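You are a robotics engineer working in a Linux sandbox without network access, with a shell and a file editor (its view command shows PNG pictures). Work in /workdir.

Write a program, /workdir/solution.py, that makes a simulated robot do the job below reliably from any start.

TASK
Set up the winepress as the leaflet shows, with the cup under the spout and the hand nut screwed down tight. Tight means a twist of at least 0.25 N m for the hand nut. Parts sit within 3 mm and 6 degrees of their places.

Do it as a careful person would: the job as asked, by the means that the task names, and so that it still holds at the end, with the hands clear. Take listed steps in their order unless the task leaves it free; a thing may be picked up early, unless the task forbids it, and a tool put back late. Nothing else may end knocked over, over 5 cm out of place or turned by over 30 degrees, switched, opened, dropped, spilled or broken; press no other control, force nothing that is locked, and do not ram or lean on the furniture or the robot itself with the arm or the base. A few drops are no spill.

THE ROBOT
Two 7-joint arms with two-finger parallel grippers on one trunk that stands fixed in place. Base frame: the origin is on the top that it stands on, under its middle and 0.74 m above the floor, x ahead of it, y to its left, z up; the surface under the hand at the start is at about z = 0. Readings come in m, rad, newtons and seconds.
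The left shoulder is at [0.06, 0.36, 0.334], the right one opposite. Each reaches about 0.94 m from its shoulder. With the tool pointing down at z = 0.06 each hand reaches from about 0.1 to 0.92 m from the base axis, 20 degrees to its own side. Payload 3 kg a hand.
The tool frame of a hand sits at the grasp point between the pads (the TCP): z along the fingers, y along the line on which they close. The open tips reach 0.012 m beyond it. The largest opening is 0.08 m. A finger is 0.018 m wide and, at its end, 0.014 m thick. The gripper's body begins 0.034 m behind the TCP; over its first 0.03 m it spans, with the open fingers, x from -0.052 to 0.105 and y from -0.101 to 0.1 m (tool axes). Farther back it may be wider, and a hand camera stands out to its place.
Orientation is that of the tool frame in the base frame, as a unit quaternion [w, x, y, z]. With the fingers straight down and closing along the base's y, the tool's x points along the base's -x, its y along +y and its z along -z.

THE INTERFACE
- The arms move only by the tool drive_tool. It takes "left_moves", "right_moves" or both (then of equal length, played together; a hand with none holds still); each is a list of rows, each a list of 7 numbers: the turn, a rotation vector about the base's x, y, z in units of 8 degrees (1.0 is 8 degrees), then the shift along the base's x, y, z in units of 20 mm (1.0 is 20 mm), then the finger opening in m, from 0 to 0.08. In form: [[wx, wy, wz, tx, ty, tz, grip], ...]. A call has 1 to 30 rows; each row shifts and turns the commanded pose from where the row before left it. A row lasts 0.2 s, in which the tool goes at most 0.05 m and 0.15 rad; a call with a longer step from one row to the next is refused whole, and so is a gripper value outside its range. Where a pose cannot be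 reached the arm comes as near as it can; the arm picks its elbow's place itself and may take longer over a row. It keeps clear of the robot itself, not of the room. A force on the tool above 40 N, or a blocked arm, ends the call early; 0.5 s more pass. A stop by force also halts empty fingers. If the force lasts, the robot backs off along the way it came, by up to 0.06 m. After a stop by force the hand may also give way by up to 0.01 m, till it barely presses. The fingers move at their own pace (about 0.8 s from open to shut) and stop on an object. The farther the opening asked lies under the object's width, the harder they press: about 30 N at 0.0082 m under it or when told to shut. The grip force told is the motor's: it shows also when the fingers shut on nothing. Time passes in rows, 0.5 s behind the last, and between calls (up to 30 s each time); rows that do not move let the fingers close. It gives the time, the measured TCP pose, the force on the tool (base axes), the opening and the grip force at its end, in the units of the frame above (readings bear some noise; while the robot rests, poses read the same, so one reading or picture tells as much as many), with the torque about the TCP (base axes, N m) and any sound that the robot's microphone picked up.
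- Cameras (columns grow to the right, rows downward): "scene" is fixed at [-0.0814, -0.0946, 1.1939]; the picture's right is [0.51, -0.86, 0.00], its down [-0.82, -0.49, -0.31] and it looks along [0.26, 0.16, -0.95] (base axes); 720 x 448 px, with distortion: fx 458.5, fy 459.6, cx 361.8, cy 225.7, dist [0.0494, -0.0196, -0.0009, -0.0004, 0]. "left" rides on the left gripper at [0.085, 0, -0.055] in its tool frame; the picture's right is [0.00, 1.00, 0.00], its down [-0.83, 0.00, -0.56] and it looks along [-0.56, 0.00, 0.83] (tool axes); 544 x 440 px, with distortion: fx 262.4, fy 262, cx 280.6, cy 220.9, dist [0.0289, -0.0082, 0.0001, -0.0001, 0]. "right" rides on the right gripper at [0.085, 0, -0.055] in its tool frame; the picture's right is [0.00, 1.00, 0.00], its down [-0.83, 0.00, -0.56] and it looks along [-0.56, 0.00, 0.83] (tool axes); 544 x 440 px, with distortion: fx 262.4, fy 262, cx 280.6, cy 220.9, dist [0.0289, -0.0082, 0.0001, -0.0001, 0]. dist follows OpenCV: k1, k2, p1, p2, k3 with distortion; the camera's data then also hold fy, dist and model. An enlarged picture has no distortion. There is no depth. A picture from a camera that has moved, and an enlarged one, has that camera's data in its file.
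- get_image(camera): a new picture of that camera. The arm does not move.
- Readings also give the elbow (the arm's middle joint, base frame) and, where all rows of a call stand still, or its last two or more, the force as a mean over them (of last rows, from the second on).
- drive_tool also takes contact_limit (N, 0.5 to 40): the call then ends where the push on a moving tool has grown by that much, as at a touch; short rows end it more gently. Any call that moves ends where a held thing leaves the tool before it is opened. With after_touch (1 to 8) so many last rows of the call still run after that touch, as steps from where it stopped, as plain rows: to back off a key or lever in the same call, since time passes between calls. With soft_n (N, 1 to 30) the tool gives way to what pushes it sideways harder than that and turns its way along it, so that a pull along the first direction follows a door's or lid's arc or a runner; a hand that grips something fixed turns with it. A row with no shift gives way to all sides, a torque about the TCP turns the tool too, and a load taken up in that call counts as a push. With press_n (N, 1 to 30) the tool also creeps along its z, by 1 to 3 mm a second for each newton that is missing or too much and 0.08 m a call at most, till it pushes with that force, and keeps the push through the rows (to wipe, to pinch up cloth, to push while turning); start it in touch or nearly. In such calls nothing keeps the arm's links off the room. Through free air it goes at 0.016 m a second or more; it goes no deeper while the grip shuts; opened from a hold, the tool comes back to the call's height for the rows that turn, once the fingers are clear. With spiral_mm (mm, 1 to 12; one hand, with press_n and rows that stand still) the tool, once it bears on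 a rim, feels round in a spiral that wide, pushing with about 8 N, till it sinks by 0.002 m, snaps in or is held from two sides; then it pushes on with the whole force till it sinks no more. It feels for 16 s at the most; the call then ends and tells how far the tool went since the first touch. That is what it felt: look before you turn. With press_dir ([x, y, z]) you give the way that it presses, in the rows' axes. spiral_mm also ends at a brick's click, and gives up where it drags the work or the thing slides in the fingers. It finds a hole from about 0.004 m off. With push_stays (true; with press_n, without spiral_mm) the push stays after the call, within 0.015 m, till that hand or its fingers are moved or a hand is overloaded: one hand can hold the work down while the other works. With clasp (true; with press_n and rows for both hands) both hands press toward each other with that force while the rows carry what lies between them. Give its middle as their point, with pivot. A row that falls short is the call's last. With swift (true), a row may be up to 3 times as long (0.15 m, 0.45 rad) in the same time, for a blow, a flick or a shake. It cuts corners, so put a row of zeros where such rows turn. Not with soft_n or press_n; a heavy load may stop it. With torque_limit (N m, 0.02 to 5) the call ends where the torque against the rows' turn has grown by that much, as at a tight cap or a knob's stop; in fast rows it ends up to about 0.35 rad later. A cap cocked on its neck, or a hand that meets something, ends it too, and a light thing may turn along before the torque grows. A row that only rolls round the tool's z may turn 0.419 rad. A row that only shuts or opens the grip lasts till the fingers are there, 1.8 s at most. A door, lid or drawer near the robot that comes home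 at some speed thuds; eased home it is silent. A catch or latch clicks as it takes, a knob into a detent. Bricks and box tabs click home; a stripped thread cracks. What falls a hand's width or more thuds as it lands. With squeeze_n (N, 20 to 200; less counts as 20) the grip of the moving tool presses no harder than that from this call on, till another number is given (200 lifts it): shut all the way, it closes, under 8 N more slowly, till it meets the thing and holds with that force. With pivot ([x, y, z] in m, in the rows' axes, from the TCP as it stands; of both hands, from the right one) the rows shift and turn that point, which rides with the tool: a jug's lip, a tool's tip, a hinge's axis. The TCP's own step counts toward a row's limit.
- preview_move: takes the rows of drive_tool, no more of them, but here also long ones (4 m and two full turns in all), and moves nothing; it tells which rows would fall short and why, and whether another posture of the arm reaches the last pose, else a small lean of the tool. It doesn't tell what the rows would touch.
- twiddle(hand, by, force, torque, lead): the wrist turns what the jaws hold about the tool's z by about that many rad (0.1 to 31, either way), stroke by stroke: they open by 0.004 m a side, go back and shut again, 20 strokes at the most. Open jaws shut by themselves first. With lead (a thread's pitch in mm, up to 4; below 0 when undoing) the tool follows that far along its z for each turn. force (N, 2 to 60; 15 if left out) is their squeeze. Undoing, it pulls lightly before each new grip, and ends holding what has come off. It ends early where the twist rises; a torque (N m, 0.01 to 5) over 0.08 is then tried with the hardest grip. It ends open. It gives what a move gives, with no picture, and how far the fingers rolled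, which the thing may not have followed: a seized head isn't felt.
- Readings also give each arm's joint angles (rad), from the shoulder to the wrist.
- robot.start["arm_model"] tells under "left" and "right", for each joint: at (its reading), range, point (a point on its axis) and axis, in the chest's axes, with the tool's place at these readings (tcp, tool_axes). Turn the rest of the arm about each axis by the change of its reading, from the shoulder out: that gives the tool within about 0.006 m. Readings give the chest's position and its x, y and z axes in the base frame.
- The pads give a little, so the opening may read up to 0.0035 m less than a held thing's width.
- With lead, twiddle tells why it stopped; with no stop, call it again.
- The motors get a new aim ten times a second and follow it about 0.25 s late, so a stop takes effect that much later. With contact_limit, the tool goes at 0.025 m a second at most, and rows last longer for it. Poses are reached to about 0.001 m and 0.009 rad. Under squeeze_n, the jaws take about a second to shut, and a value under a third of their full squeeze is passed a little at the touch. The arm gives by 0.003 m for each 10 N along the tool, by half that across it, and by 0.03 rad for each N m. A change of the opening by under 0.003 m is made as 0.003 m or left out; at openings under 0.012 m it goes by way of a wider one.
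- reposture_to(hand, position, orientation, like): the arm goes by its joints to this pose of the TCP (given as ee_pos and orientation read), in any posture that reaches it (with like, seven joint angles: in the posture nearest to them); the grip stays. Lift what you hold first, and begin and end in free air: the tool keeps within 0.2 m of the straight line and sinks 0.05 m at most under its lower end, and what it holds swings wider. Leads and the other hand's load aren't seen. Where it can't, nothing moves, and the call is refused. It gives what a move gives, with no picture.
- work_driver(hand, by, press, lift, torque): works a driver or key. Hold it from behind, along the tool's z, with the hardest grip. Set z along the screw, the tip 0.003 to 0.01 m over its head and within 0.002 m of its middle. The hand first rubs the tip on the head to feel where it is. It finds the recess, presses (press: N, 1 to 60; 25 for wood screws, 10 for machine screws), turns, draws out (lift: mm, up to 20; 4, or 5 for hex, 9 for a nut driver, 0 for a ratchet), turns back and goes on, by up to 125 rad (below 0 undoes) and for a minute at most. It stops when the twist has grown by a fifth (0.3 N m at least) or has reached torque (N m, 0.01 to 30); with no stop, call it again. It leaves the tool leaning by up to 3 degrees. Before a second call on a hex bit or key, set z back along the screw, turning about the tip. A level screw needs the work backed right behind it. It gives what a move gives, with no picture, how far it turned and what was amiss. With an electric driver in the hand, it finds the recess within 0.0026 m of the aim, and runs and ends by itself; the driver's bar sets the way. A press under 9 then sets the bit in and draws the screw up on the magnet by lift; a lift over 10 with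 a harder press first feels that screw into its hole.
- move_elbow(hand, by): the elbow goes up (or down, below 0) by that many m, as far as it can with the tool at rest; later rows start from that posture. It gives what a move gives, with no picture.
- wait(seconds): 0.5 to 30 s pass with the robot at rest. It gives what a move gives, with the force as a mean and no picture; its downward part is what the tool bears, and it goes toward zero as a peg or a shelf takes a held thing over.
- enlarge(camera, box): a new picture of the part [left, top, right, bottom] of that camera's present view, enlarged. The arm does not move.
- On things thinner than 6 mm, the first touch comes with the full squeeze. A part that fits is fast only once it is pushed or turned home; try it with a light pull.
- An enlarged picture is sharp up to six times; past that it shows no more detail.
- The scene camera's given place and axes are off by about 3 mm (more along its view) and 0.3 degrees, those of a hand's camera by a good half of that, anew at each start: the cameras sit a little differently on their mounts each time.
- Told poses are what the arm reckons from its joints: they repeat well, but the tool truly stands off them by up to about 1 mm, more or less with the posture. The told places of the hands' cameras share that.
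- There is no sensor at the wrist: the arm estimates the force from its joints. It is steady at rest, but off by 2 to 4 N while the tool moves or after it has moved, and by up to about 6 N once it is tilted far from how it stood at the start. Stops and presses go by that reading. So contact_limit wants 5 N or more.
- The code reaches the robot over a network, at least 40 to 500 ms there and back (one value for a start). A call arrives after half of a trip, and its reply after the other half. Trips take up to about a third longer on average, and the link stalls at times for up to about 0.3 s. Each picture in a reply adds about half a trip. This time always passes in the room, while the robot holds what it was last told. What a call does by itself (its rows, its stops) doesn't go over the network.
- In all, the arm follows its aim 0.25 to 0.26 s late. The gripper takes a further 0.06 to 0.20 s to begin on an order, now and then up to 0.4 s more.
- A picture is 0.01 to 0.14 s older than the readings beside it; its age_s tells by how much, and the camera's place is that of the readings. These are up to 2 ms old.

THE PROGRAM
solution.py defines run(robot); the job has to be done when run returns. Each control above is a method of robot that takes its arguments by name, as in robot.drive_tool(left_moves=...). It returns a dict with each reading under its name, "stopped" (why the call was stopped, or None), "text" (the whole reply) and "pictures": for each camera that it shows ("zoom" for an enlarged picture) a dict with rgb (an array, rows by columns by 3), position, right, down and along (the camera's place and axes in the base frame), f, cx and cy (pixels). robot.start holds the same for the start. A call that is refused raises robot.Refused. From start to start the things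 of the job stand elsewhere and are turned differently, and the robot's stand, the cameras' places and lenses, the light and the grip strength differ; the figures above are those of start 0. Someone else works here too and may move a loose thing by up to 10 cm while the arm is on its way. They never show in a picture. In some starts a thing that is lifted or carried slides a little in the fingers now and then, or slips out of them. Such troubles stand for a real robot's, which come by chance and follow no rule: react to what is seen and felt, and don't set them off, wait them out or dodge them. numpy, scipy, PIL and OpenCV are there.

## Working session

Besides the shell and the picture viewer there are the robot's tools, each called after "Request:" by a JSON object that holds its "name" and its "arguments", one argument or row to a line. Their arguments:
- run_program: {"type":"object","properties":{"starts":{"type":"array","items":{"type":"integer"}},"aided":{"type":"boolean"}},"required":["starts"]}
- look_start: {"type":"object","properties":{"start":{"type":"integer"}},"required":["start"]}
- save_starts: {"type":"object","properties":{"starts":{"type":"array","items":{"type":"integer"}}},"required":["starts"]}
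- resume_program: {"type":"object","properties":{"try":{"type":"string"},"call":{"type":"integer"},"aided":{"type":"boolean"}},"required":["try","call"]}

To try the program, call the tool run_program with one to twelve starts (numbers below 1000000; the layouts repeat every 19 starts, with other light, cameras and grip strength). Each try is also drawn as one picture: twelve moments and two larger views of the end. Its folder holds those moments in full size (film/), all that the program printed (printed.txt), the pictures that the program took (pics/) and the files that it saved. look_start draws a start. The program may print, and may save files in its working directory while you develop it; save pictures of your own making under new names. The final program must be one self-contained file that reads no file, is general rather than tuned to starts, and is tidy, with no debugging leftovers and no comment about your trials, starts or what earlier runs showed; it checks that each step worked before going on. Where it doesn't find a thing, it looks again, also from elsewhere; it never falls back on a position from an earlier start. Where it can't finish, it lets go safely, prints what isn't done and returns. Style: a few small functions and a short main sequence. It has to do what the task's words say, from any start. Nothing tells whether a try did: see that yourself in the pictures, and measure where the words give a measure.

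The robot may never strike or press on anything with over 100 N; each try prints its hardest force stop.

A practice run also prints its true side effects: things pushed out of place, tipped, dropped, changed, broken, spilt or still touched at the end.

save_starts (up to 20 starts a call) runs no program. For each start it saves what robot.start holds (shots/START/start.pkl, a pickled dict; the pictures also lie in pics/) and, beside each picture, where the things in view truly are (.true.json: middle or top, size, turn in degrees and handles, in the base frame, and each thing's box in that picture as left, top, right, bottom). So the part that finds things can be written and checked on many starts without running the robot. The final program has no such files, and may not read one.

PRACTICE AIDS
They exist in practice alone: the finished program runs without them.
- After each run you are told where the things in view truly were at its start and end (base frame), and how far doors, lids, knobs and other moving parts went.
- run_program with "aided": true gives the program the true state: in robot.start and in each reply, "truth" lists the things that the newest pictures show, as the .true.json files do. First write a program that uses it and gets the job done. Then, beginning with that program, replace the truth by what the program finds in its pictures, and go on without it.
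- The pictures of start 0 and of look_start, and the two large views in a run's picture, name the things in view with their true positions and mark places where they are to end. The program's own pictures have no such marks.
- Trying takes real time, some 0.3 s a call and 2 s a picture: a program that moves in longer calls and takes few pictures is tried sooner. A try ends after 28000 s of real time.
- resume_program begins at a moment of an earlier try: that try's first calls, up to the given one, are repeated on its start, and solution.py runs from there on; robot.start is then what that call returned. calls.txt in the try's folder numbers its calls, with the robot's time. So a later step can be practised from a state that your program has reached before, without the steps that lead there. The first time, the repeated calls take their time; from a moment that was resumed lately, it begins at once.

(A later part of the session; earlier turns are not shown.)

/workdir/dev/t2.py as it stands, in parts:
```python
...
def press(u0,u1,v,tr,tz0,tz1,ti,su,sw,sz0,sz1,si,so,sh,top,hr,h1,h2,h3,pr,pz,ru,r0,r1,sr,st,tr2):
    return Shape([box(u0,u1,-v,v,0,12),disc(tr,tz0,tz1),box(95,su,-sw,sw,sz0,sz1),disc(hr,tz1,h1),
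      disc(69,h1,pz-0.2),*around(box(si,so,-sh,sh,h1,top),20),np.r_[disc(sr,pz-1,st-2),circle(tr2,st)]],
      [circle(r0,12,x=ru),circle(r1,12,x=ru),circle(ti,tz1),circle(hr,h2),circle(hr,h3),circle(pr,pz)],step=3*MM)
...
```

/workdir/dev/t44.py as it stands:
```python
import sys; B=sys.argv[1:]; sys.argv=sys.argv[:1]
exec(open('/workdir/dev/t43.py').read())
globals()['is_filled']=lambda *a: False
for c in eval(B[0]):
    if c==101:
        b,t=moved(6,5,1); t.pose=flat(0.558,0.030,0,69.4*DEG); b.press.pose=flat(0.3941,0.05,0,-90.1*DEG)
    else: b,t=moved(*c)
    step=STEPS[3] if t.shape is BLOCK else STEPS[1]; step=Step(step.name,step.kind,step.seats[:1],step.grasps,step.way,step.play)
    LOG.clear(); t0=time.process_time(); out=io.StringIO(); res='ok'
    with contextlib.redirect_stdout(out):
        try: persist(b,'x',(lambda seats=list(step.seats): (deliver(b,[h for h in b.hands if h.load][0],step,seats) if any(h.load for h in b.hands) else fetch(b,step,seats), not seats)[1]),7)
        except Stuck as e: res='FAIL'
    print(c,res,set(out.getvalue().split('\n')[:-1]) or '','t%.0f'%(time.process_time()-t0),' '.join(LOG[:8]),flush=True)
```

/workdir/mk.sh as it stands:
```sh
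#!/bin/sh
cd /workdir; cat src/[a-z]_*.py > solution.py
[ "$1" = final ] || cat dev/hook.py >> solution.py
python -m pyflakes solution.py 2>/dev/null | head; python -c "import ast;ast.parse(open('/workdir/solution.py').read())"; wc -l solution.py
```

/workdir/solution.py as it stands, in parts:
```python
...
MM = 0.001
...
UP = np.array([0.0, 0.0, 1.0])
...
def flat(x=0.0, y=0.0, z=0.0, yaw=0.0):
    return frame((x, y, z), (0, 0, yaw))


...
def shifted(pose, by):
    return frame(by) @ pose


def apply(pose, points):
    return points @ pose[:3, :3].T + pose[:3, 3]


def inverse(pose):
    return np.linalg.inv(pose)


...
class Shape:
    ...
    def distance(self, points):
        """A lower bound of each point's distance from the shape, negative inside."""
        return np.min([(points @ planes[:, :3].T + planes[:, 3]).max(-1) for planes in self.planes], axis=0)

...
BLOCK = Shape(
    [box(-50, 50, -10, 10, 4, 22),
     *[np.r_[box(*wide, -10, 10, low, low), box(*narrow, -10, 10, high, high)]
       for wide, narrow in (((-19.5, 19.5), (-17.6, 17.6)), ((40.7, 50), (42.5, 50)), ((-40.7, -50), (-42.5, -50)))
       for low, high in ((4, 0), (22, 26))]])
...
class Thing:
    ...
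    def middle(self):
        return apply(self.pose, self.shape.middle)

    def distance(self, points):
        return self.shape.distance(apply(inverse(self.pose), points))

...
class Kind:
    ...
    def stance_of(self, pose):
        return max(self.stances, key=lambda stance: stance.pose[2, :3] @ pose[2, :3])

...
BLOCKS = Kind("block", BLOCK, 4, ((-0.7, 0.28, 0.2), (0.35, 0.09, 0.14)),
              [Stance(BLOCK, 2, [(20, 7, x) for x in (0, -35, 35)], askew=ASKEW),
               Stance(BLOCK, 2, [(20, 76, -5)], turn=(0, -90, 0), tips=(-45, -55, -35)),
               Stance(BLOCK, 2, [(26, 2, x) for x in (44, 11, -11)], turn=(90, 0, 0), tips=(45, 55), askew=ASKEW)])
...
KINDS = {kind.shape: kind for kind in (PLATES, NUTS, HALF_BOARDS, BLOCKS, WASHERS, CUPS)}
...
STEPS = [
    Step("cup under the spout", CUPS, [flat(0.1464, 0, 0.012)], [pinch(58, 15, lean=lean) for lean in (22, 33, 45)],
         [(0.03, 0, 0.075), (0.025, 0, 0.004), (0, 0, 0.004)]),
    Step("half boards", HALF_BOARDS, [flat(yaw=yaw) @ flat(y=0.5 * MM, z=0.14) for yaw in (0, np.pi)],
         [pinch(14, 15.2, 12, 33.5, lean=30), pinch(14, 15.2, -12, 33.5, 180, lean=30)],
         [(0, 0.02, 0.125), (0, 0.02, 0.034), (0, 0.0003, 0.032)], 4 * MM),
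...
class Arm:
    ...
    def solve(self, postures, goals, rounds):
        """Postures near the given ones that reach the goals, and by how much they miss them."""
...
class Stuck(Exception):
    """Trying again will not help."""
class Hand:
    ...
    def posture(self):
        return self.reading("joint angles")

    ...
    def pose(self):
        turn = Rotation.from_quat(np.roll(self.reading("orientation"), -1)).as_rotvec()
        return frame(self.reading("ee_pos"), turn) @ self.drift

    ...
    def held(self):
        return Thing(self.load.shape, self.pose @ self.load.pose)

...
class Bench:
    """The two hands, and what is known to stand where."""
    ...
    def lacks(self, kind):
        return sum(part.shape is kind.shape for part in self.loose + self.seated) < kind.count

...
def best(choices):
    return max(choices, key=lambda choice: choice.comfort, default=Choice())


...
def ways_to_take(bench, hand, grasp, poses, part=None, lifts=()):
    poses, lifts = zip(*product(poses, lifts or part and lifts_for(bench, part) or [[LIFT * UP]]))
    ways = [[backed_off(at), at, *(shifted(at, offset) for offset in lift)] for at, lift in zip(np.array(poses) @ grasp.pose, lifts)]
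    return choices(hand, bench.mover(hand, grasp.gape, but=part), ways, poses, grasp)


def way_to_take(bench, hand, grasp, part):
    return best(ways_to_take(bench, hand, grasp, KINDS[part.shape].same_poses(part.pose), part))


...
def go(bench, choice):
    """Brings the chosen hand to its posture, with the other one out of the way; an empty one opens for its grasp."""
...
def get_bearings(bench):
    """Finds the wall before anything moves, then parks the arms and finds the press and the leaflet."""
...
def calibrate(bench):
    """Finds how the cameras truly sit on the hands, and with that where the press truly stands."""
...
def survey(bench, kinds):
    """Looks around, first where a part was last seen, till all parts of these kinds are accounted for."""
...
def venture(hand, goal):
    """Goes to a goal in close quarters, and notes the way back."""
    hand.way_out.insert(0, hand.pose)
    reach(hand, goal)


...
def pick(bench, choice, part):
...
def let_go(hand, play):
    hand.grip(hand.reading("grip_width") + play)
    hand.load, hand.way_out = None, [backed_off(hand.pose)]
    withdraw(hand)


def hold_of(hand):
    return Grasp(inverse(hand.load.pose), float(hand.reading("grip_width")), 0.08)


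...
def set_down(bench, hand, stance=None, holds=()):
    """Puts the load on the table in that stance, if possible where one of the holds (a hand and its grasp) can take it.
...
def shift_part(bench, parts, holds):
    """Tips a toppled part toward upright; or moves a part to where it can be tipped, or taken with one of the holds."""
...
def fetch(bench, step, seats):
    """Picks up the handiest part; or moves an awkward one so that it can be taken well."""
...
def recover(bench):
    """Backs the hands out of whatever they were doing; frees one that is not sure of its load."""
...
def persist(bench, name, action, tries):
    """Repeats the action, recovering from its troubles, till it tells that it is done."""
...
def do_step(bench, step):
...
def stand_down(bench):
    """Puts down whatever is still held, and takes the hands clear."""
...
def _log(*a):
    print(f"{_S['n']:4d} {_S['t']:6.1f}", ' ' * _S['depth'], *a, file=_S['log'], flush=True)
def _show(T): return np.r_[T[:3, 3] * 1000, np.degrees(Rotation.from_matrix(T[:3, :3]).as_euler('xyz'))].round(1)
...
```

```bash
cd /workdir && diff <(cat src_028/[a-i]_*.py) <(cat src/[a-i]_*.py); ls runs | tail -20
```

```text
192c192
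< PRESS_BULK = Shape([box(-115, 194, -105, 105, 0, 13), disc(101, 12, 82, count=25), box(95, 131, -11, 11, 60, 72),
---
> PRESS_BULK = Shape([box(-115, 194, -105, 105, 0, 8.5), disc(101, 12, 82, count=25), box(95, 131, -11, 11, 60, 72),
492c492,495
<     """The cup's outline is the same from both ends; the blue rim tells which end faces the camera."""
---
>     """The cup's outline is the same from both ends; the blue rim tells which end faces the camera.
> 
>     The ring printed on the press has much the same outline, but bare wood inside.
>     """
497c500,501
<     return Thing(CUP, near if blue.mean() > 0.3 else far, cup.score)
---
>     wooden = sample(picture.tints[..., 1], picture.project(apply(near, band * (0.6, 0.6, 1)))) > 0.25
>     return Thing(CUP, near if blue.mean() > 0.3 else far, cup.score * (wooden.mean() < 0.6))
513,514c517,518
< def candidates(picture, kind, known):
<     """For each spot on the open table that has the kind's colour, a pose for each way in which it may rest there."""
---
> def tinted_spots(picture, kind, known):
>     """The spots on the open table that have the kind's colour."""
519,525c523,531
<     tinted, size = from_above(picture, picture.likeness(kind.colour) * free, 0.015), 0.3 * kind.shape.radius
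<     for spot in peaks(tinted, size, 0.15)[:8]:
<         found = [fit(picture, search(picture, guess, 0.012 + size, stance.yaws, known, 2.5 * MM), STANDING, known, 3 * MM)
<                  for stance in kind.stances
<                  if picture.has_good_view(guess := Thing(kind.shape, flat(*spot) @ stance.pose), known, 0.5)]
<         if found := [guess for guess in found if guess.score > 0.45]:
<             yield found
---
>     return peaks(from_above(picture, picture.likeness(kind.colour) * free, 0.015), 0.3 * kind.shape.radius, 0.15)[:8]
> 
> 
> def candidates(picture, kind, known, spot, reach):
>     """A pose for each way in which a part of that kind may be resting within reach of the spot."""
>     found = [fit(picture, search(picture, guess, reach, stance.yaws, known, 2.5 * MM), STANDING, known, 3 * MM)
>              for stance in kind.stances
>              if picture.has_good_view(guess := Thing(kind.shape, flat(*spot) @ stance.pose), known, 0.5)]
>     return [guess for guess in found if guess.score > 0.45]
934a941
> TRAY_LEVEL = 0.066
999c1006
<     """Ways to lift a part, as offsets; one that lies close to an arm's base is first drawn away from it."""
---
>     """Ways to lift a part, as offsets; one that lies by an arm's base, or under the press's tray, is first drawn clear."""
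1002,1003c1009,1018
<     def berth(shift):
<         return min(np.linalg.norm((skin + shift - hand.arm.points[0])[:, :2], axis=1).min() for hand in bench.hands)
---
>     def is_free(shift):
>         berth = min(np.linalg.norm((skin + shift - hand.arm.points[0])[:, :2], axis=1).min() for hand in bench.hands)
>         return berth > BASE_BERTH and bench.press.distance(np.maximum(skin + shift, (-9, -9, TRAY_LEVEL))).min() > 3 * MM
> 
>     def way_out(ray):
>         for shift in ray:
>             if min(other.distance(skin + shift).min() for other in others) < 2 * MM:
>                 return None
>             if is_free(shift):
>                 return [shift, shift + LIFT * UP]
1005c1020
<     if berth(0) > BASE_BERTH:
---
>     if is_free(0):
1007,1011c1022
<     rays = ([circle(radius, 8, count=13)[i] for radius in range(10, 80, 10)] for i in range(12))
<     shifts = (next(shift for shift in ray if berth(shift) > BASE_BERTH)
<               for ray in rays if berth(ray[0]) > berth(0) and berth(ray[-1]) > BASE_BERTH)
<     return [[shift, shift + LIFT * UP] for shift in shifts
<             if min(other.distance(skin + shift).min() for other in others) > 4 * MM]
---
>     return list(filter(None, map(way_out, zip(*(circle(radius, 5, count=13)[1:] for radius in range(10, 80, 10))))))
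1053a1065,1072
> def clear_view(bench, part, leans):
>     """A close view of a part on the press, of which the press hides as little as may be."""
>     views = [view for hand in bench.hands for view in ways_to_view(bench, hand, part.middle, 0.22, leans) if view]
>     for view in views:
>         view.comfort -= 4 * bench.press.hides((view.pose @ CAMERA)[:3, 3], apply(part.pose, part.shape.skin), -MM).mean()
>     return best(views)
> 
> 
1170a1190,1202
> def book(bench, hand, wide, kind, spots, reach):
>     """Adds the missing parts that a wide picture shows near the spots, each borne out by an enlarged picture."""
>     found = []
>     for guesses in filter(None, (candidates(wide, kind, bench.things(), spot, reach) for spot in spots)):
>         picture = hand.picture(clearest(guesses))
>         part = locate(picture, guesses, 5 * MM, 5 * DEG, bench.things())
>         if part.score > 0.76 and picture.has_good_view(part, bench.things(), 0.5):
>             found.append(part)
>     for part in sorted(found, key=lambda part: -part.score):
>         if bench.lacks(kind) and all(other.distance(part.middle[None])[0] > 5 * MM for other in bench.loose):
>             bench.loose.append(part)
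> 
> 
1172d1203
<     """Adds the missing parts that the hand's camera sees, each borne out by an enlarged picture."""
1175,1183c1206,1217
<         found = []
<         for guesses in candidates(wide, kind, bench.things()):
<             picture = hand.picture(clearest(guesses))
<             part = locate(picture, guesses, 5 * MM, 5 * DEG, bench.things())
<             if part.score > 0.76 and picture.has_good_view(part, bench.things(), 0.5):
<                 found.append(part)
<         for part in sorted(found, key=lambda part: -part.score):
<             if bench.lacks(kind) and all(other.distance(part.middle[None])[0] > 5 * MM for other in bench.loose):
<                 bench.loose.append(part)
---
>         book(bench, hand, wide, kind, tinted_spots(wide, kind, bench.things()), 0.012 + 0.3 * kind.shape.radius)
> 
> 
> def scan_base_board(bench, kind):
>     """Looks for a part on the open end of the press's base board, where colours tell little."""
>     for lean, side in product((30, 8), (0.06, -0.06)):
>         spot = apply(bench.press.pose, np.array([0.15, side, 0.012]))
>         with suppress(Trouble):
>             go(bench, view := clear_view(bench, Thing(kind.shape, flat(*spot)), [lean]))
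>             book(bench, view.hand, view.hand.picture(), kind, [spot], 0.065)
>         if not bench.lacks(kind):
>             break
1192a1227,1228
>     for kind in filter(bench.lacks, kinds):
>         scan_base_board(bench, kind)
1354,1357d1389
<     part = Thing(step.kind.shape, bench.press.pose @ seat)
<     views = [view for hand in bench.hands for view in ways_to_view(bench, hand, part.middle, 0.22, (8, 30)) if view]
<     for view in views:
<         view.comfort -= 4 * bench.press.hides((view.pose @ CAMERA)[:3, 3], apply(part.pose, part.shape.skin), -MM).mean()
1359,1360c1391,1392
<         go(bench, view := best(views))
<         check_seat(bench, view.hand, Thing(part.shape, seat), 0.6, 3.5 * MM)
---
>         go(bench, view := clear_view(bench, Thing(step.kind.shape, bench.press.pose @ seat), (8, 30)))
>         check_seat(bench, view.hand, Thing(step.kind.shape, seat), 0.6, 3.5 * MM)
022_start109
022_start110
022_start111
023_start101
024_start101
025_start101
026_start101
027_start101
028_start112
028_start113
028_start114
028_start115
028_start116
028_start117
028_start118
028_start119
028_start120
028_start121
028_start122
028_start123
```

```bash
cd /workdir && export OMP_NUM_THREADS=1 OPENBLAS_NUM_THREADS=1 && (timeout 560 python dev/t43.py "[0,1]" > my/t43.txt 2>&1 &  timeout 560 python dev/t44.py "[101]" > my/t44.txt 2>&1; wait); cat my/t43.txt my/t44.txt | cut -c1-250; cat dev/lib.py dev/l.sh dev/stats.py
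```

```text
(5, 5, 0) block [  82. -213.  -23.] rel [353.  23. 112.] ARM_BASE 10
(17, 4, 0) block [ 468. -168. -160.] rel [224.  69. -70.] PRESS 8
(5, 5, 1) block [120. -58. -38.] rel [217. -61.  98.] PRESS 7
Counter({'block': 3}) Counter({'block': 152, 'half board': 76, 'cup': 38, 'pressure plate': 38, 'washer': 38, 'hand nut': 38})
[(5, 5, 0), (17, 4, 0), (5, 5, 1)]
101 ok  t8 dragR1.8 blR1.7 >1.9
import pickle,sys,glob,time
for f in sorted(glob.glob('/workdir/src/[a-z]_*.py')): exec(compile(open(f).read(),f,'exec'))
np.set_printoptions(precision=4,suppress=True,linewidth=200)
def load(n): return pickle.load(open('/workdir/runs/'+n+'.pkl','rb'))
def pic(d,w=None):
    bl=[]
    if 'tool' in d:
        T=np.eye(4);T[:3,3],T[:3,:3]=d['tool']; bl=fingers(T,w if w is not None else d.get('grip',0.08))
    if d.get('dist') is not None:
        K=np.array([[d['f'],0,d['cx']],[0,d['fy'],d['cy']],[0,0,1]]);K2=K.copy();K2[1,1]=d['f']
        d={**d,'rgb':cv2.undistort(d['rgb'],K,np.array(d['dist'],float),None,K2)}
    return Picture(d,camera_pose(d),bl)
def draw(p,things,scale=1.5,others=(),label=None):
    im=cv2.resize(p.rgb.astype(np.uint8),None,fx=scale,fy=scale,interpolation=cv2.INTER_CUBIC)
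    for t in things:
        sl=p.slopes(t)
        l,n=p.edges_of(t,[o for o in list(others)+list(things) if o is not t])
        if not len(l): continue
        px=p.project(apply(t.pose,l)); m,c=nearest_edges(sl,px,n,1.5)
        for (u,v),a,b in zip((px+0.5)*scale-0.5,m,c):
            cv2.circle(im,(int(u*16),int(v*16)),14,(0,255,0) if abs(a)<1.5 and b>0.25 else (0,200,255),-1,cv2.LINE_AA,4)
    if label: cv2.putText(im,label,(5,18),0,0.55,(255,255,255),2); cv2.putText(im,label,(5,18),0,0.55,(0,0,0),1)
    return im
def sheet(ims,cols,out='/workdir/my/m.png'):
    h=max(i.shape[0] for i in ims);w=max(i.shape[1] for i in ims)
    ims=[np.pad(i,((0,h-i.shape[0]),(0,w-i.shape[1]),(0,0))) for i in ims]
    while len(ims)%cols: ims.append(ims[0]*0)
    cv2.imwrite(out,np.vstack([np.hstack(ims[i:i+cols]) for i in range(0,len(ims),cols)])[...,::-1])
def show(T): return np.r_[T[:3,3]*1000,np.degrees(Rotation.from_matrix(T[:3,:3]).as_euler('xyz'))].round(2)
SH={'half board':HALF_BOARD,'notched block':BLOCK,'pressure plate':PLATE,'thick washer':WASHER,'hand nut':NUT,'enamel cup':CUP,'peg rest':PEG_REST,'leaflet':LEAFLET}
def tpose(t):
    T=flat(t['centre'][0],t['centre'][1],t['foot_top_z'][0],t['yaw']*DEG)
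    return T@frame((0,-0.0345,0)) if t['name']=='half board' else T
def tthings(tr):
    tr=tr['things'] if isinstance(tr,dict) else tr
    return [(t['name'],Thing(SH[t['name']],tpose(t))) for t in tr if t['name'] in SH]
import json
def truth0(s):
    T={}
    for c in ('scene','left','right'):
        for t in json.load(open(f'/workdir/shots/{s}/pics/000_{c}.true.json'))['things']: T[(t['name'],tuple(t['centre']))]=t
    return list(T.values())
NAMES={id(v):k for k,v in list(globals().items()) if isinstance(v,Shape)}
class R_: pass
def bench_of(s):
    L=pickle.load(open('/workdir/dev/layouts.pkl','rb'))
    r=R_(); r.start=pickle.load(open(f'/workdir/shots/{s}/start.pkl','rb'))
    b=Bench(r); l=L[s]; b.wall=l['wall']; b.press=Thing(PRESS,l['press'] if s!=10 else flat(0.395,0.05,0,-np.pi/2))
    for n,p in l['things']:
        if n=='leaflet': b.leaflet=Thing(LEAFLET_BULK,p)
        elif n!='peg rest': b.loose.append(Thing(SH[n],p))
    return b
def why(m,way):
    out=[]
    for sw in (0,0.9,-0.9):
        q,miss=m.arm.postures_for(np.array(way[:1]),sw)
        if miss[0]>MM: out.append('noIK'); continue
        tr=[q[0]];worst=0
        for a,b in zip(way,way[1:]):
            n=int(gap(a,b)/0.04)+1
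            for k in range(1,n+1):
                g=b.copy();g[:3,3]=(a+k/n*(b-a))[:3,3]
                q,miss=m.arm.solve(q,g[None],3);tr.append(q[0]);worst=max(worst,miss[0])
        tr=np.array(tr); sl=np.minimum(tr-m.arm.limits[0],m.arm.limits[1]-tr).min(0)
        c,r=m.arm.spheres(tr,m.opening,m.load)
        rooms=[((t.distance(c)-r-be),NAMES[id(t.shape)]) for t,be in m.obstacles]
        d,w=cKDTree(m.other_arm[0][0]).query(c,3); rooms.append(((d-m.other_arm[1][w]).min(-1)-r-0.04,'other')); rooms.append((c[...,2]-r+5*MM,'floor'))
        ro,n=min(rooms,key=lambda x:x[0].min())
        out.append(f'miss{worst*1000:.0f} q{sl.argmin()+1}:{sl.min():.2f} {n}:{ro.min()*1000:.0f}@{ro.min(0).argmin()}')
    return ' | '.join(out)
from PIL import Image
def th(x): return Thing(globals()[x[0]],x[1],x[2])
def fits(run):
    F=pickle.load(open(f'/workdir/runs/{run}/fits.pkl','rb'))
    for f in F: f['run']=run
    return F
def zoom_of(run,n):
    n+=sum('REFUSED' in l and 'slipped' in l and int(l.split()[0])<n for l in open(f'/workdir/runs/{run}/log.txt'))
    calls=[int(l.split()[0]) for l in open(f'/workdir/runs/{run}/calls.txt') if 'enlarge' in l]
    n=sorted(int(f.split('/')[-1].split('_')[0]) for f in glob.glob(f'/workdir/runs/{run}/pics/*_zoom.png'))[calls.index(n)]
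    d=json.load(open(f'/workdir/runs/{run}/pics/{n:03d}_zoom.json')); d['rgb']=np.array(Image.open(f'/workdir/runs/{run}/pics/{n:03d}_zoom.png').convert('RGB')); return d
def fpic(f):
    return Picture(zoom_of(f['run'],f['n']),f['pose'],[th(b) for b in f['blockers']])
def fdraw(f,scale=1.0,thing=None):
    p=fpic(f); t=thing or th(f['result'])
    return draw(p,[t],scale,[th(o) for o in f['others']],f"{f['run'][4:]} {f['n']} {f['who']} {t.score:.2f}")
#!/bin/sh
# usage: l.sh 013_1 from to
r=${1%_*}; s=${1#*_}
grep -v -e reposture -e sightings /workdir/runs/${r}_start$s/log.txt | awk -v a=${2:-0} -v b=${3:-99999} '$1>=a && $1<=b' | sed -e 's/  */ /g' -e 's/\[ /[/g' -e 's/drive_tool //' -e 's/ q \[[^]]*\]//' -e 's/stopped in row .* hand): the force on the tool changed.*/touch/' -e 's/look_at_//' | cut -d' ' -f1,2,4- | sed 's/^ //' | cut -c1-${4:-170}
import pickle,glob,sys,collections,numpy as np
S=collections.defaultdict(dict)
for r in sorted(sum((glob.glob(f'/workdir/runs/{a}_start*') for a in sys.argv[1:]),[])):
    for f in pickle.load(open(r+'/fits.pkl','rb')):
        k=(f['who'],f['result'][0]); key=(r.split('/')[-1].replace('start',''),f['n']); S[k][key]=max(S[k].get(key,0),f['result'][2])
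for k in sorted(S):
    v=sorted(S[k].items(),key=lambda x:x[1]); a=[x[1] for x in v]
    print(k[0][:12],k[1][:6],len(v),'med %.2f'%np.median(a),' '.join(f'{x[0][0]}:{x[0][1]}={x[1]:.2f}' for x in v[:4]) if k[0]!='scan' else np.histogram(a,np.arange(0.3,1.05,0.1))[0])
```

```bash
cd /workdir && cat > dev/board.py <<'EOF'

# ---- dev: let parts go over the base board's open end, then have them found and taken again
def _board(robot):
    bench = Bench(robot)
    get_bearings(bench); calibrate(bench); survey(bench, KINDS.values())
    do_step(bench, STEPS[0])
    rng = np.random.default_rng(int(abs(bench.press.pose[0, 3]) * 1e6))
    for step in (STEPS[2], STEPS[5], STEPS[6], STEPS[4]):
        kind = step.kind
        try:
            def take():
                if any(h.load for h in bench.hands): return True
                survey(bench, [kind])
                if bench.lacks(kind): raise Stuck('not found')
                if kind is BLOCKS:
                    near = min((p for p in bench.loose if p.shape is BLOCK), key=lambda p: np.linalg.norm(p.middle[:2] - spot))
                    rest = [p for p in bench.loose if p.shape is BLOCK and p is not near]
                    if dropped and not any(way_to_take(bench, h, g, near).comfort > -0.2 for h in bench.hands for g in step.grasps) or kind.stance_of(near.pose) is not kind.stances[0]:
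                        return shift_part(bench, [near], list(product(bench.hands, step.grasps)))
                    if dropped: return pick(bench, best(way_to_take(bench, h, g, near) for h in bench.hands for g in step.grasps), near)
                fetch(bench, step, step.seats)
            dropped, spot = False, np.zeros(2)
            persist(bench, 'take', take, 6)
            hand = next(h for h in bench.hands if h.load)
            hold = hold_of(hand); hold.gape = hold.width + 0.012
            poses = [bench.press.pose @ flat(rng.uniform(0.12, 0.175), rng.choice([-1, 1]) * rng.uniform(0.055, 0.085), 0.03, rng.uniform(0, 7)) for _ in range(200)]
            poses = [p for p in poses if min(o.distance(apply(shifted(p, z * UP), kind.shape.skin)).min() for o in [bench.press, *bench.seated] for z in (0, 0.03, 0.06)) > 4 * MM][:40]
            ways = [w for w in ways_to_take(bench, hand, hold, poses) if w.comfort > 0.3] if poses else []
            if not ways:
                print('no place for', kind.name); set_down(bench, hand); continue
            choice = ways[0]
            choice.posture = hand.arm.solve(choice.posture[None], choice.way[-1][None], 8)[0][0]
            go(bench, choice); venture(hand, choice.way[1])
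            _log('DROP', kind.name, _show(inverse(bench.press.pose) @ hand.held.pose))
            spot = hand.held.middle[:2]; bench.last_seen = [hand.pose[:2, 3]]; dropped = True
            let_go(hand, 0.012)
            persist(bench, 'back', take, 8)
            print('recovered', kind.name)
            set_down(bench, next(h for h in bench.hands if h.load))
        except (Stuck, Trouble, StopIteration) as e: print('failed', kind.name, e); recover(bench)
    stand_down(bench)
_run = _board
EOF
./mk.sh && cat dev/board.py >> solution.py && python -m pyflakes solution.py | head
```

```text
1670 solution.py
python3.13: No module named pyflakes
```

Request:
{"name": "run_program", "arguments": {
  "starts": [0,1,2,3]
}}

```text
start 0: the program ran to its end; ended at 1158 s after 501 calls; force stops 0; side effects: none; picture: runs/029_start0/film.png
truly, at the start (base frame, m): half board middle [0.229, 0.327, 0.015], turned 161.0 degrees; notched block middle [0.237, -0.387, 0.013], turned 15.0 degrees; notched block middle [0.174, -0.176, 0.013], turned -133.0 degrees; half board middle [0.395, 0.409, 0.015], turned -84.0 degrees; notched block middle [0.186, -0.008, 0.013], turned -121.0 degrees; notched block middle [0.313, -0.257, 0.013], turned -47.0 degrees; pressure plate middle [0.501, 0.234, 0.011], turned -69.0 degrees; thick washer middle [0.505, 0.411, 0.012], turned -87.0 degrees; enamel cup middle [0.642, 0.068, 0.02], turned 127.0 degrees; hand nut middle [0.183, 0.176, 0.012], turned -128.0 degrees; peg rest middle [0.505, 0.411, 0.007], turned -87.0 degrees; leaflet middle [0.694, 0.404, 0.133], turned -86.0 degrees
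truly, at the end (base frame, m): half board middle [0.229, 0.327, 0.015], turned 161.0 degrees; notched block middle [0.237, -0.387, 0.013], turned 15.0 degrees; notched block middle [0.174, -0.176, 0.013], turned -133.0 degrees; half board middle [0.395, 0.409, 0.015], turned -84.0 degrees; notched block middle [0.186, -0.008, 0.013], turned -121.0 degrees; notched block middle [0.434, -0.115, 0.022], turned 75.0 degrees; pressure plate middle [0.489, -0.25, 0.011], turned 75.0 degrees; thick washer middle [0.46, -0.119, 0.026], turned -137.0 degrees; enamel cup middle [0.395, -0.097, 0.032], turned 150.0 degrees; hand nut middle [0.338, -0.25, 0.012], turned -60.0 degrees
failed block not found
failed washer not found
recovered hand nut
recovered pressure plate

start 1: the program ran to its end; ended at 447 s after 228 calls; force stops 0; side effects: none; picture: runs/029_start1/film.png
truly, at the start (base frame, m): half board middle [0.182, 0.037, 0.015], turned -97.0 degrees; notched block middle [0.312, -0.408, 0.013], turned -162.0 degrees; notched block middle [0.214, -0.184, 0.013], turned -61.0 degrees; half board middle [0.33, 0.336, 0.015], turned 113.0 degrees; notched block middle [0.616, -0.059, 0.013], turned 24.0 degrees; notched block middle [0.629, -0.194, 0.013], turned -62.0 degrees; pressure plate middle [0.632, 0.037, 0.011], turned 178.0 degrees; thick washer middle [0.487, 0.253, 0.012], turned -73.0 degrees; enamel cup middle [0.524, -0.304, 0.02], turned 173.0 degrees; hand nut middle [0.142, 0.181, 0.012], turned 160.0 degrees; leaflet middle [0.696, 0.315, 0.133], turned -88.0 degrees; peg rest middle [0.487, 0.253, 0.007], turned -73.0 degrees
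truly, at the end (base frame, m): 
failed block the block slipped in the left hand and fell
failed washer the washer slipped in the left hand and fell
take: no free route for the right arm
recovered hand nut
recovered pressure plate

start 2: the program ran to its end; ended at 856 s after 475 calls; force stops 0; side effects: none; picture: runs/029_start2/film.png
truly, at the start (base frame, m): half board middle [0.151, 0.162, 0.015], turned 175.0 degrees; notched block middle [0.191, -0.348, 0.013], turned 151.0 degrees; notched block middle [0.4, -0.218, 0.013], turned 44.0 degrees; half board middle [0.355, 0.531, 0.015], turned 151.0 degrees; notched block middle [0.173, -0.167, 0.013], turned 111.0 degrees; notched block middle [0.487, -0.383, 0.013], turned 59.0 degrees; pressure plate middle [0.421, 0.252, 0.011], turned -156.0 degrees; thick washer middle [0.464, 0.417, 0.012], turned -97.0 degrees; enamel cup middle [0.627, -0.038, 0.02], turned -131.0 degrees; hand nut middle [0.377, 0.406, 0.012], turned -113.0 degrees; leaflet middle [0.668, 0.317, 0.133], turned -88.0 degrees; peg rest middle [0.464, 0.417, 0.007], turned -97.0 degrees
truly, at the end (base frame, m): half board middle [0.151, 0.162, 0.015], turned 175.0 degrees; notched block middle [0.191, -0.348, 0.013], turned 151.0 degrees; notched block middle [0.4, -0.218, 0.013], turned 44.0 degrees; half board middle [0.355, 0.531, 0.015], turned 151.0 degrees; notched block middle [0.173, -0.167, 0.013], turned 111.0 degrees; notched block middle [0.54, -0.248, 0.013], turned -150.0 degrees; pressure plate middle [0.341, -0.349, 0.011], turned 85.0 degrees; thick washer middle [0.639, -0.1, 0.004], turned -23.0 degrees; enamel cup middle [0.394, -0.095, 0.032], turned -156.0 degrees;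 hand nut middle [0.591, 0.001, 0.012], turned -150.0 degrees
recovered block
recovered washer
recovered hand nut
recovered pressure plate

start 3: the program ran to its end; ended at 763 s after 408 calls; force stops 0; side effects: none; picture: runs/029_start3/film.png
truly, at the start (base frame, m): half board middle [0.362, 0.403, 0.015], turned -38.0 degrees; notched block middle [0.244, -0.389, 0.013], turned 38.0 degrees; notched block middle [0.301, -0.526, 0.013], turned -4.0 degrees; half board middle [0.611, -0.093, 0.015], turned -149.0 degrees; notched block middle [0.193, -0.097, 0.013], turned 151.0 degrees; notched block middle [0.375, -0.332, 0.013], turned -91.0 degrees; pressure plate middle [0.375, 0.184, 0.011], turned 64.0 degrees; thick washer middle [0.487, 0.186, 0.012], turned -70.0 degrees; enamel cup middle [0.231, -0.227, 0.02], turned -5.0 degrees; hand nut middle [0.244, 0.075, 0.012], turned -166.0 degrees; leaflet middle [0.67, 0.245, 0.133], turned -85.0 degrees; peg rest middle [0.487, 0.186, 0.007], turned -70.0 degrees
truly, at the end (base frame, m): half board middle [0.362, 0.403, 0.015], turned -38.0 degrees; notched block middle [0.244, -0.389, 0.013], turned 38.0 degrees; notched block middle [0.301, -0.526, 0.013], turned -4.0 degrees; half board middle [0.611, -0.093, 0.015], turned -149.0 degrees; notched block middle [0.489, -0.349, 0.013], turned 180.0 degrees; notched block middle [0.375, -0.332, 0.013], turned -91.0 degrees; pressure plate middle [0.565, -0.235, 0.011], turned -127.0 degrees; thick washer middle [0.526, 0.092, 0.004], turned -82.0 degrees; enamel cup middle [0.395, -0.197, 0.032], turned -120.0 degrees; hand nut middle [0.44, -0.129, 0.024], turned 65.0 degrees
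recovered block
failed washer the washer slipped in the left hand and fell
back: the hand nut does not show in the hand
failed hand nut not found
recovered pressure plate
failed pressure plate the pressure plate slipped in the right hand and fell
```

```bash
cd /workdir && for s in 0 3; do echo == $s; grep -n -e DROP -e '> ' -e '!' -e SLIP runs/029_start$s/log.txt | sed 's/  */ /g' | cut -d: -f2- | awk '{printf "%s | ", $0} END {print ""}' | cut -c1-3500; done; cat dev/v.py
```

```text
== 0
 38 73.0 > scan left |  50 94.8 > scan right |  53 94.8 > do_step cup under the spout |  53 94.8 > fetch cup under the spout |  53 94.8 > pick left 1.94 |  64 127.4 > place cup under the spout left 1.98 |  82 153.7 > fetch lower blocks |  82 153.7 > pick left 2.00 |  96 185.2 DROP block [172.2 67.7 30.8 -0.1 0.2 171.2] |  103 204.2 > scan right |  109 217.2 > scan left |  113 224.6 > scan right |  118 237.6 > scan left |  124 252.2 > scan right |  128 261.6 > scan right |  131 270.8 > scan right |  136 291.9 > scan left |  139 299.0 > scan left |  143 310.6 > scan right |  148 324.5 > scan left |  154 337.3 > scan right |  160 354.2 > scan left |  165 366.1 > scan right |  169 373.4 > scan right |  172 384.2 > scan right |  177 395.2 > scan left |  180 402.8 > scan left |  181 402.8 > scan_base_board block |  196 436.2 > recover |  196 436.2 > fetch washer |  196 436.2 > pick left 2.00 |  213 477.8 DROP washer [167. 65.1 30.7 0.1 -0.1 66.5] |  220 493.8 > scan right |  224 506.4 > scan left |  228 513.0 > scan right |  233 527.2 > scan left |  240 542.1 > scan right |  245 553.2 > scan right |  248 565.3 > scan right |  254 585.5 > scan left |  258 593.8 > scan left |  262 605.3 > scan right |  268 620.8 > scan left |  275 638.9 > scan right |  281 656.5 > scan left |  286 669.2 > scan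 right |  290 676.4 > scan right |  293 687.2 > scan right |  298 699.0 > scan left |  301 706.7 > scan left |  302 706.7 > scan_base_board washer |  318 731.8 > recover |  318 731.8 > fetch hand nut |  318 731.8 > pick right 2.00 |  337 773.1 DROP hand nut [151.8 -72.3 29.6 -0.1 0.1 142.3] |  343 785.4 > scan right |  347 794.7 > scan left |  351 802.1 > scan right |  356 815.9 > scan left |  363 829.9 > scan right |  368 840.3 > scan right |  371 850.5 > scan right |  376 867.7 > scan left |  380 876.7 > scan left |  385 889.7 > scan right |  392 906.1 > scan left |  399 924.5 > scan right |  405 940.2 > scan left |  410 951.5 > scan right |  414 957.9 > scan right |  417 968.5 > scan right |  422 978.9 > scan left |  425 986.8 > scan left |  426 986.8 > scan_base_board hand nut |  434 1003.8 > fetch hand nut |  434 1003.8 > pick left 1.05 |  443 1028.5 > set_down left |  450 1049.4 > fetch pressure plate |  450 1049.4 > pick left 2.00 |  468 1087.5 DROP pressure plate [162.8 -73.4 29.5 0.3 -0. -52.5] |  474 1101.6 > scan right |  479 1111.3 > scan left |  481 1111.3 > fetch pressure plate |  481 1111.3 > pick left 1.45 |  491 1133.1 > set_down left | 
== 3
 38 58.9 > scan left |  48 73.8 > scan right |  54 73.8 > do_step cup under the spout |  54 73.8 > fetch cup under the spout |  54 73.8 > pick left 1.95 |  65 103.5 > place cup under the spout left 1.40 |  79 121.5 > fetch lower blocks |  79 121.5 > pick left 1.88 |  95 152.2 DROP block [148.5 -60.8 29.6 -0.2 -0.3 -1.8] |  101 164.8 > scan right |  105 170.5 > scan left |  109 176.9 > scan right |  114 185.6 > scan left |  120 201.4 > scan right |  124 208.7 > scan right |  127 216.8 > scan right |  132 231.0 > scan left |  135 236.1 > scan left |  140 248.3 > scan right |  146 261.1 > scan left |  153 278.8 > scan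 right |  159 292.5 > scan left |  164 301.5 > scan right |  167 304.4 > scan right |  170 316.7 > scan right |  175 325.1 > scan left |  178 333.0 > scan left |  179 333.0 > scan_base_board block |  190 355.9 > pick left 1.96 |  199 371.7 > set_down left |  207 387.0 > fetch washer |  207 387.0 > pick left 2.00 |  219 408.3 SLIP reposture_to [ 524.2 79.4 137.7 -179.8 0.2 24.2] the washer slipped in the left hand and fell |  219 408.3 > recover |  219 408.3 > fetch hand nut |  219 408.3 > pick right 1.92 |  237 445.6 DROP hand nut [ 146.4 80.6 30.4 0. -0.2 -146. ] |  242 455.3 > scan right |  247 462.4 > scan left |  251 468.1 > scan right |  256 476.1 > scan left |  258 476.1 > fetch hand nut |  258 476.1 > pick left 1.26 |  267 495.3 ! look_at_load the hand nut does not show in the hand |  267 495.3 ! pick the hand nut does not show in the hand |  267 495.3 ! fetch the hand nut does not show in the hand |  267 495.3 > recover |  268 495.3 ! look_at_load the hand nut does not show in the hand |  268 495.3 > set_down left |  270 501.2 SLIP reposture_to [ 475.3 -195.3 201.8 -179.8 -0.1 -55.9] the hand nut slipped in the left hand and fell |  270 501.2 ! set_down the hand nut slipped in the left hand and fell |  274 511.6 > scan right |  278 517.1 > scan left |  282 523.4 > scan right |  287 532.8 > scan left |  293 543.8 > scan right |  297 551.1 > scan right |  300 554.8 > scan right |  305 562.8 > scan left |  308 567.2 > scan left |  312 575.1 > scan right |  317 585.7 > scan left |  323 596.4 > scan right |  329 608.0 > scan left |  334 617.5 > scan right |  337 621.2 > scan right |  340 627.9 > scan right |  345 637.9 > scan left |  348 644.4 > scan left |  349 644.4 > scan_base_board hand nut |  370 685.5 > recover |  370 685.5 > fetch pressure plate |  370 685.5 >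 pick right 2.00 |  387 724.9 DROP pressure plate [ 151.7 83.4 30. -0.1 0.1 -117.8] |  392 735.2 > scan right |  394 735.2 > fetch pressure plate |  394 735.2 > pick right 1.58 |  404 753.0 > set_down right |  406 758.0 SLIP reposture_to [ 572.1 -239.2 82.4 -179.9 0.3 22. ] the pressure plate slipped in the right hand and fell |  406 758.0 ! set_down the pressure plate slipped in the right hand and fell |  406 758.0 > recover | 
exec(open('/workdir/dev/lib.py').read())
ims=[]
for a in sys.argv[1:]:
    run,ns=a.split(':'); run=glob.glob(f'/workdir/runs/{run.split("_")[0]}_start{run.split("_")[1]}')[0].split('/')[-1]; F=fits(run)
    for n in ns.split(','):
        raw=n.endswith('r'); n=int(n.rstrip('r')); c=[f for f in F if f['n']==n]
        ims.append(zoom_of(run,n)['rgb'] if raw or not c else fdraw(max(c,key=lambda f:f['result'][2])))
sheet(ims,3 if len(ims)!=4 else 2)
```

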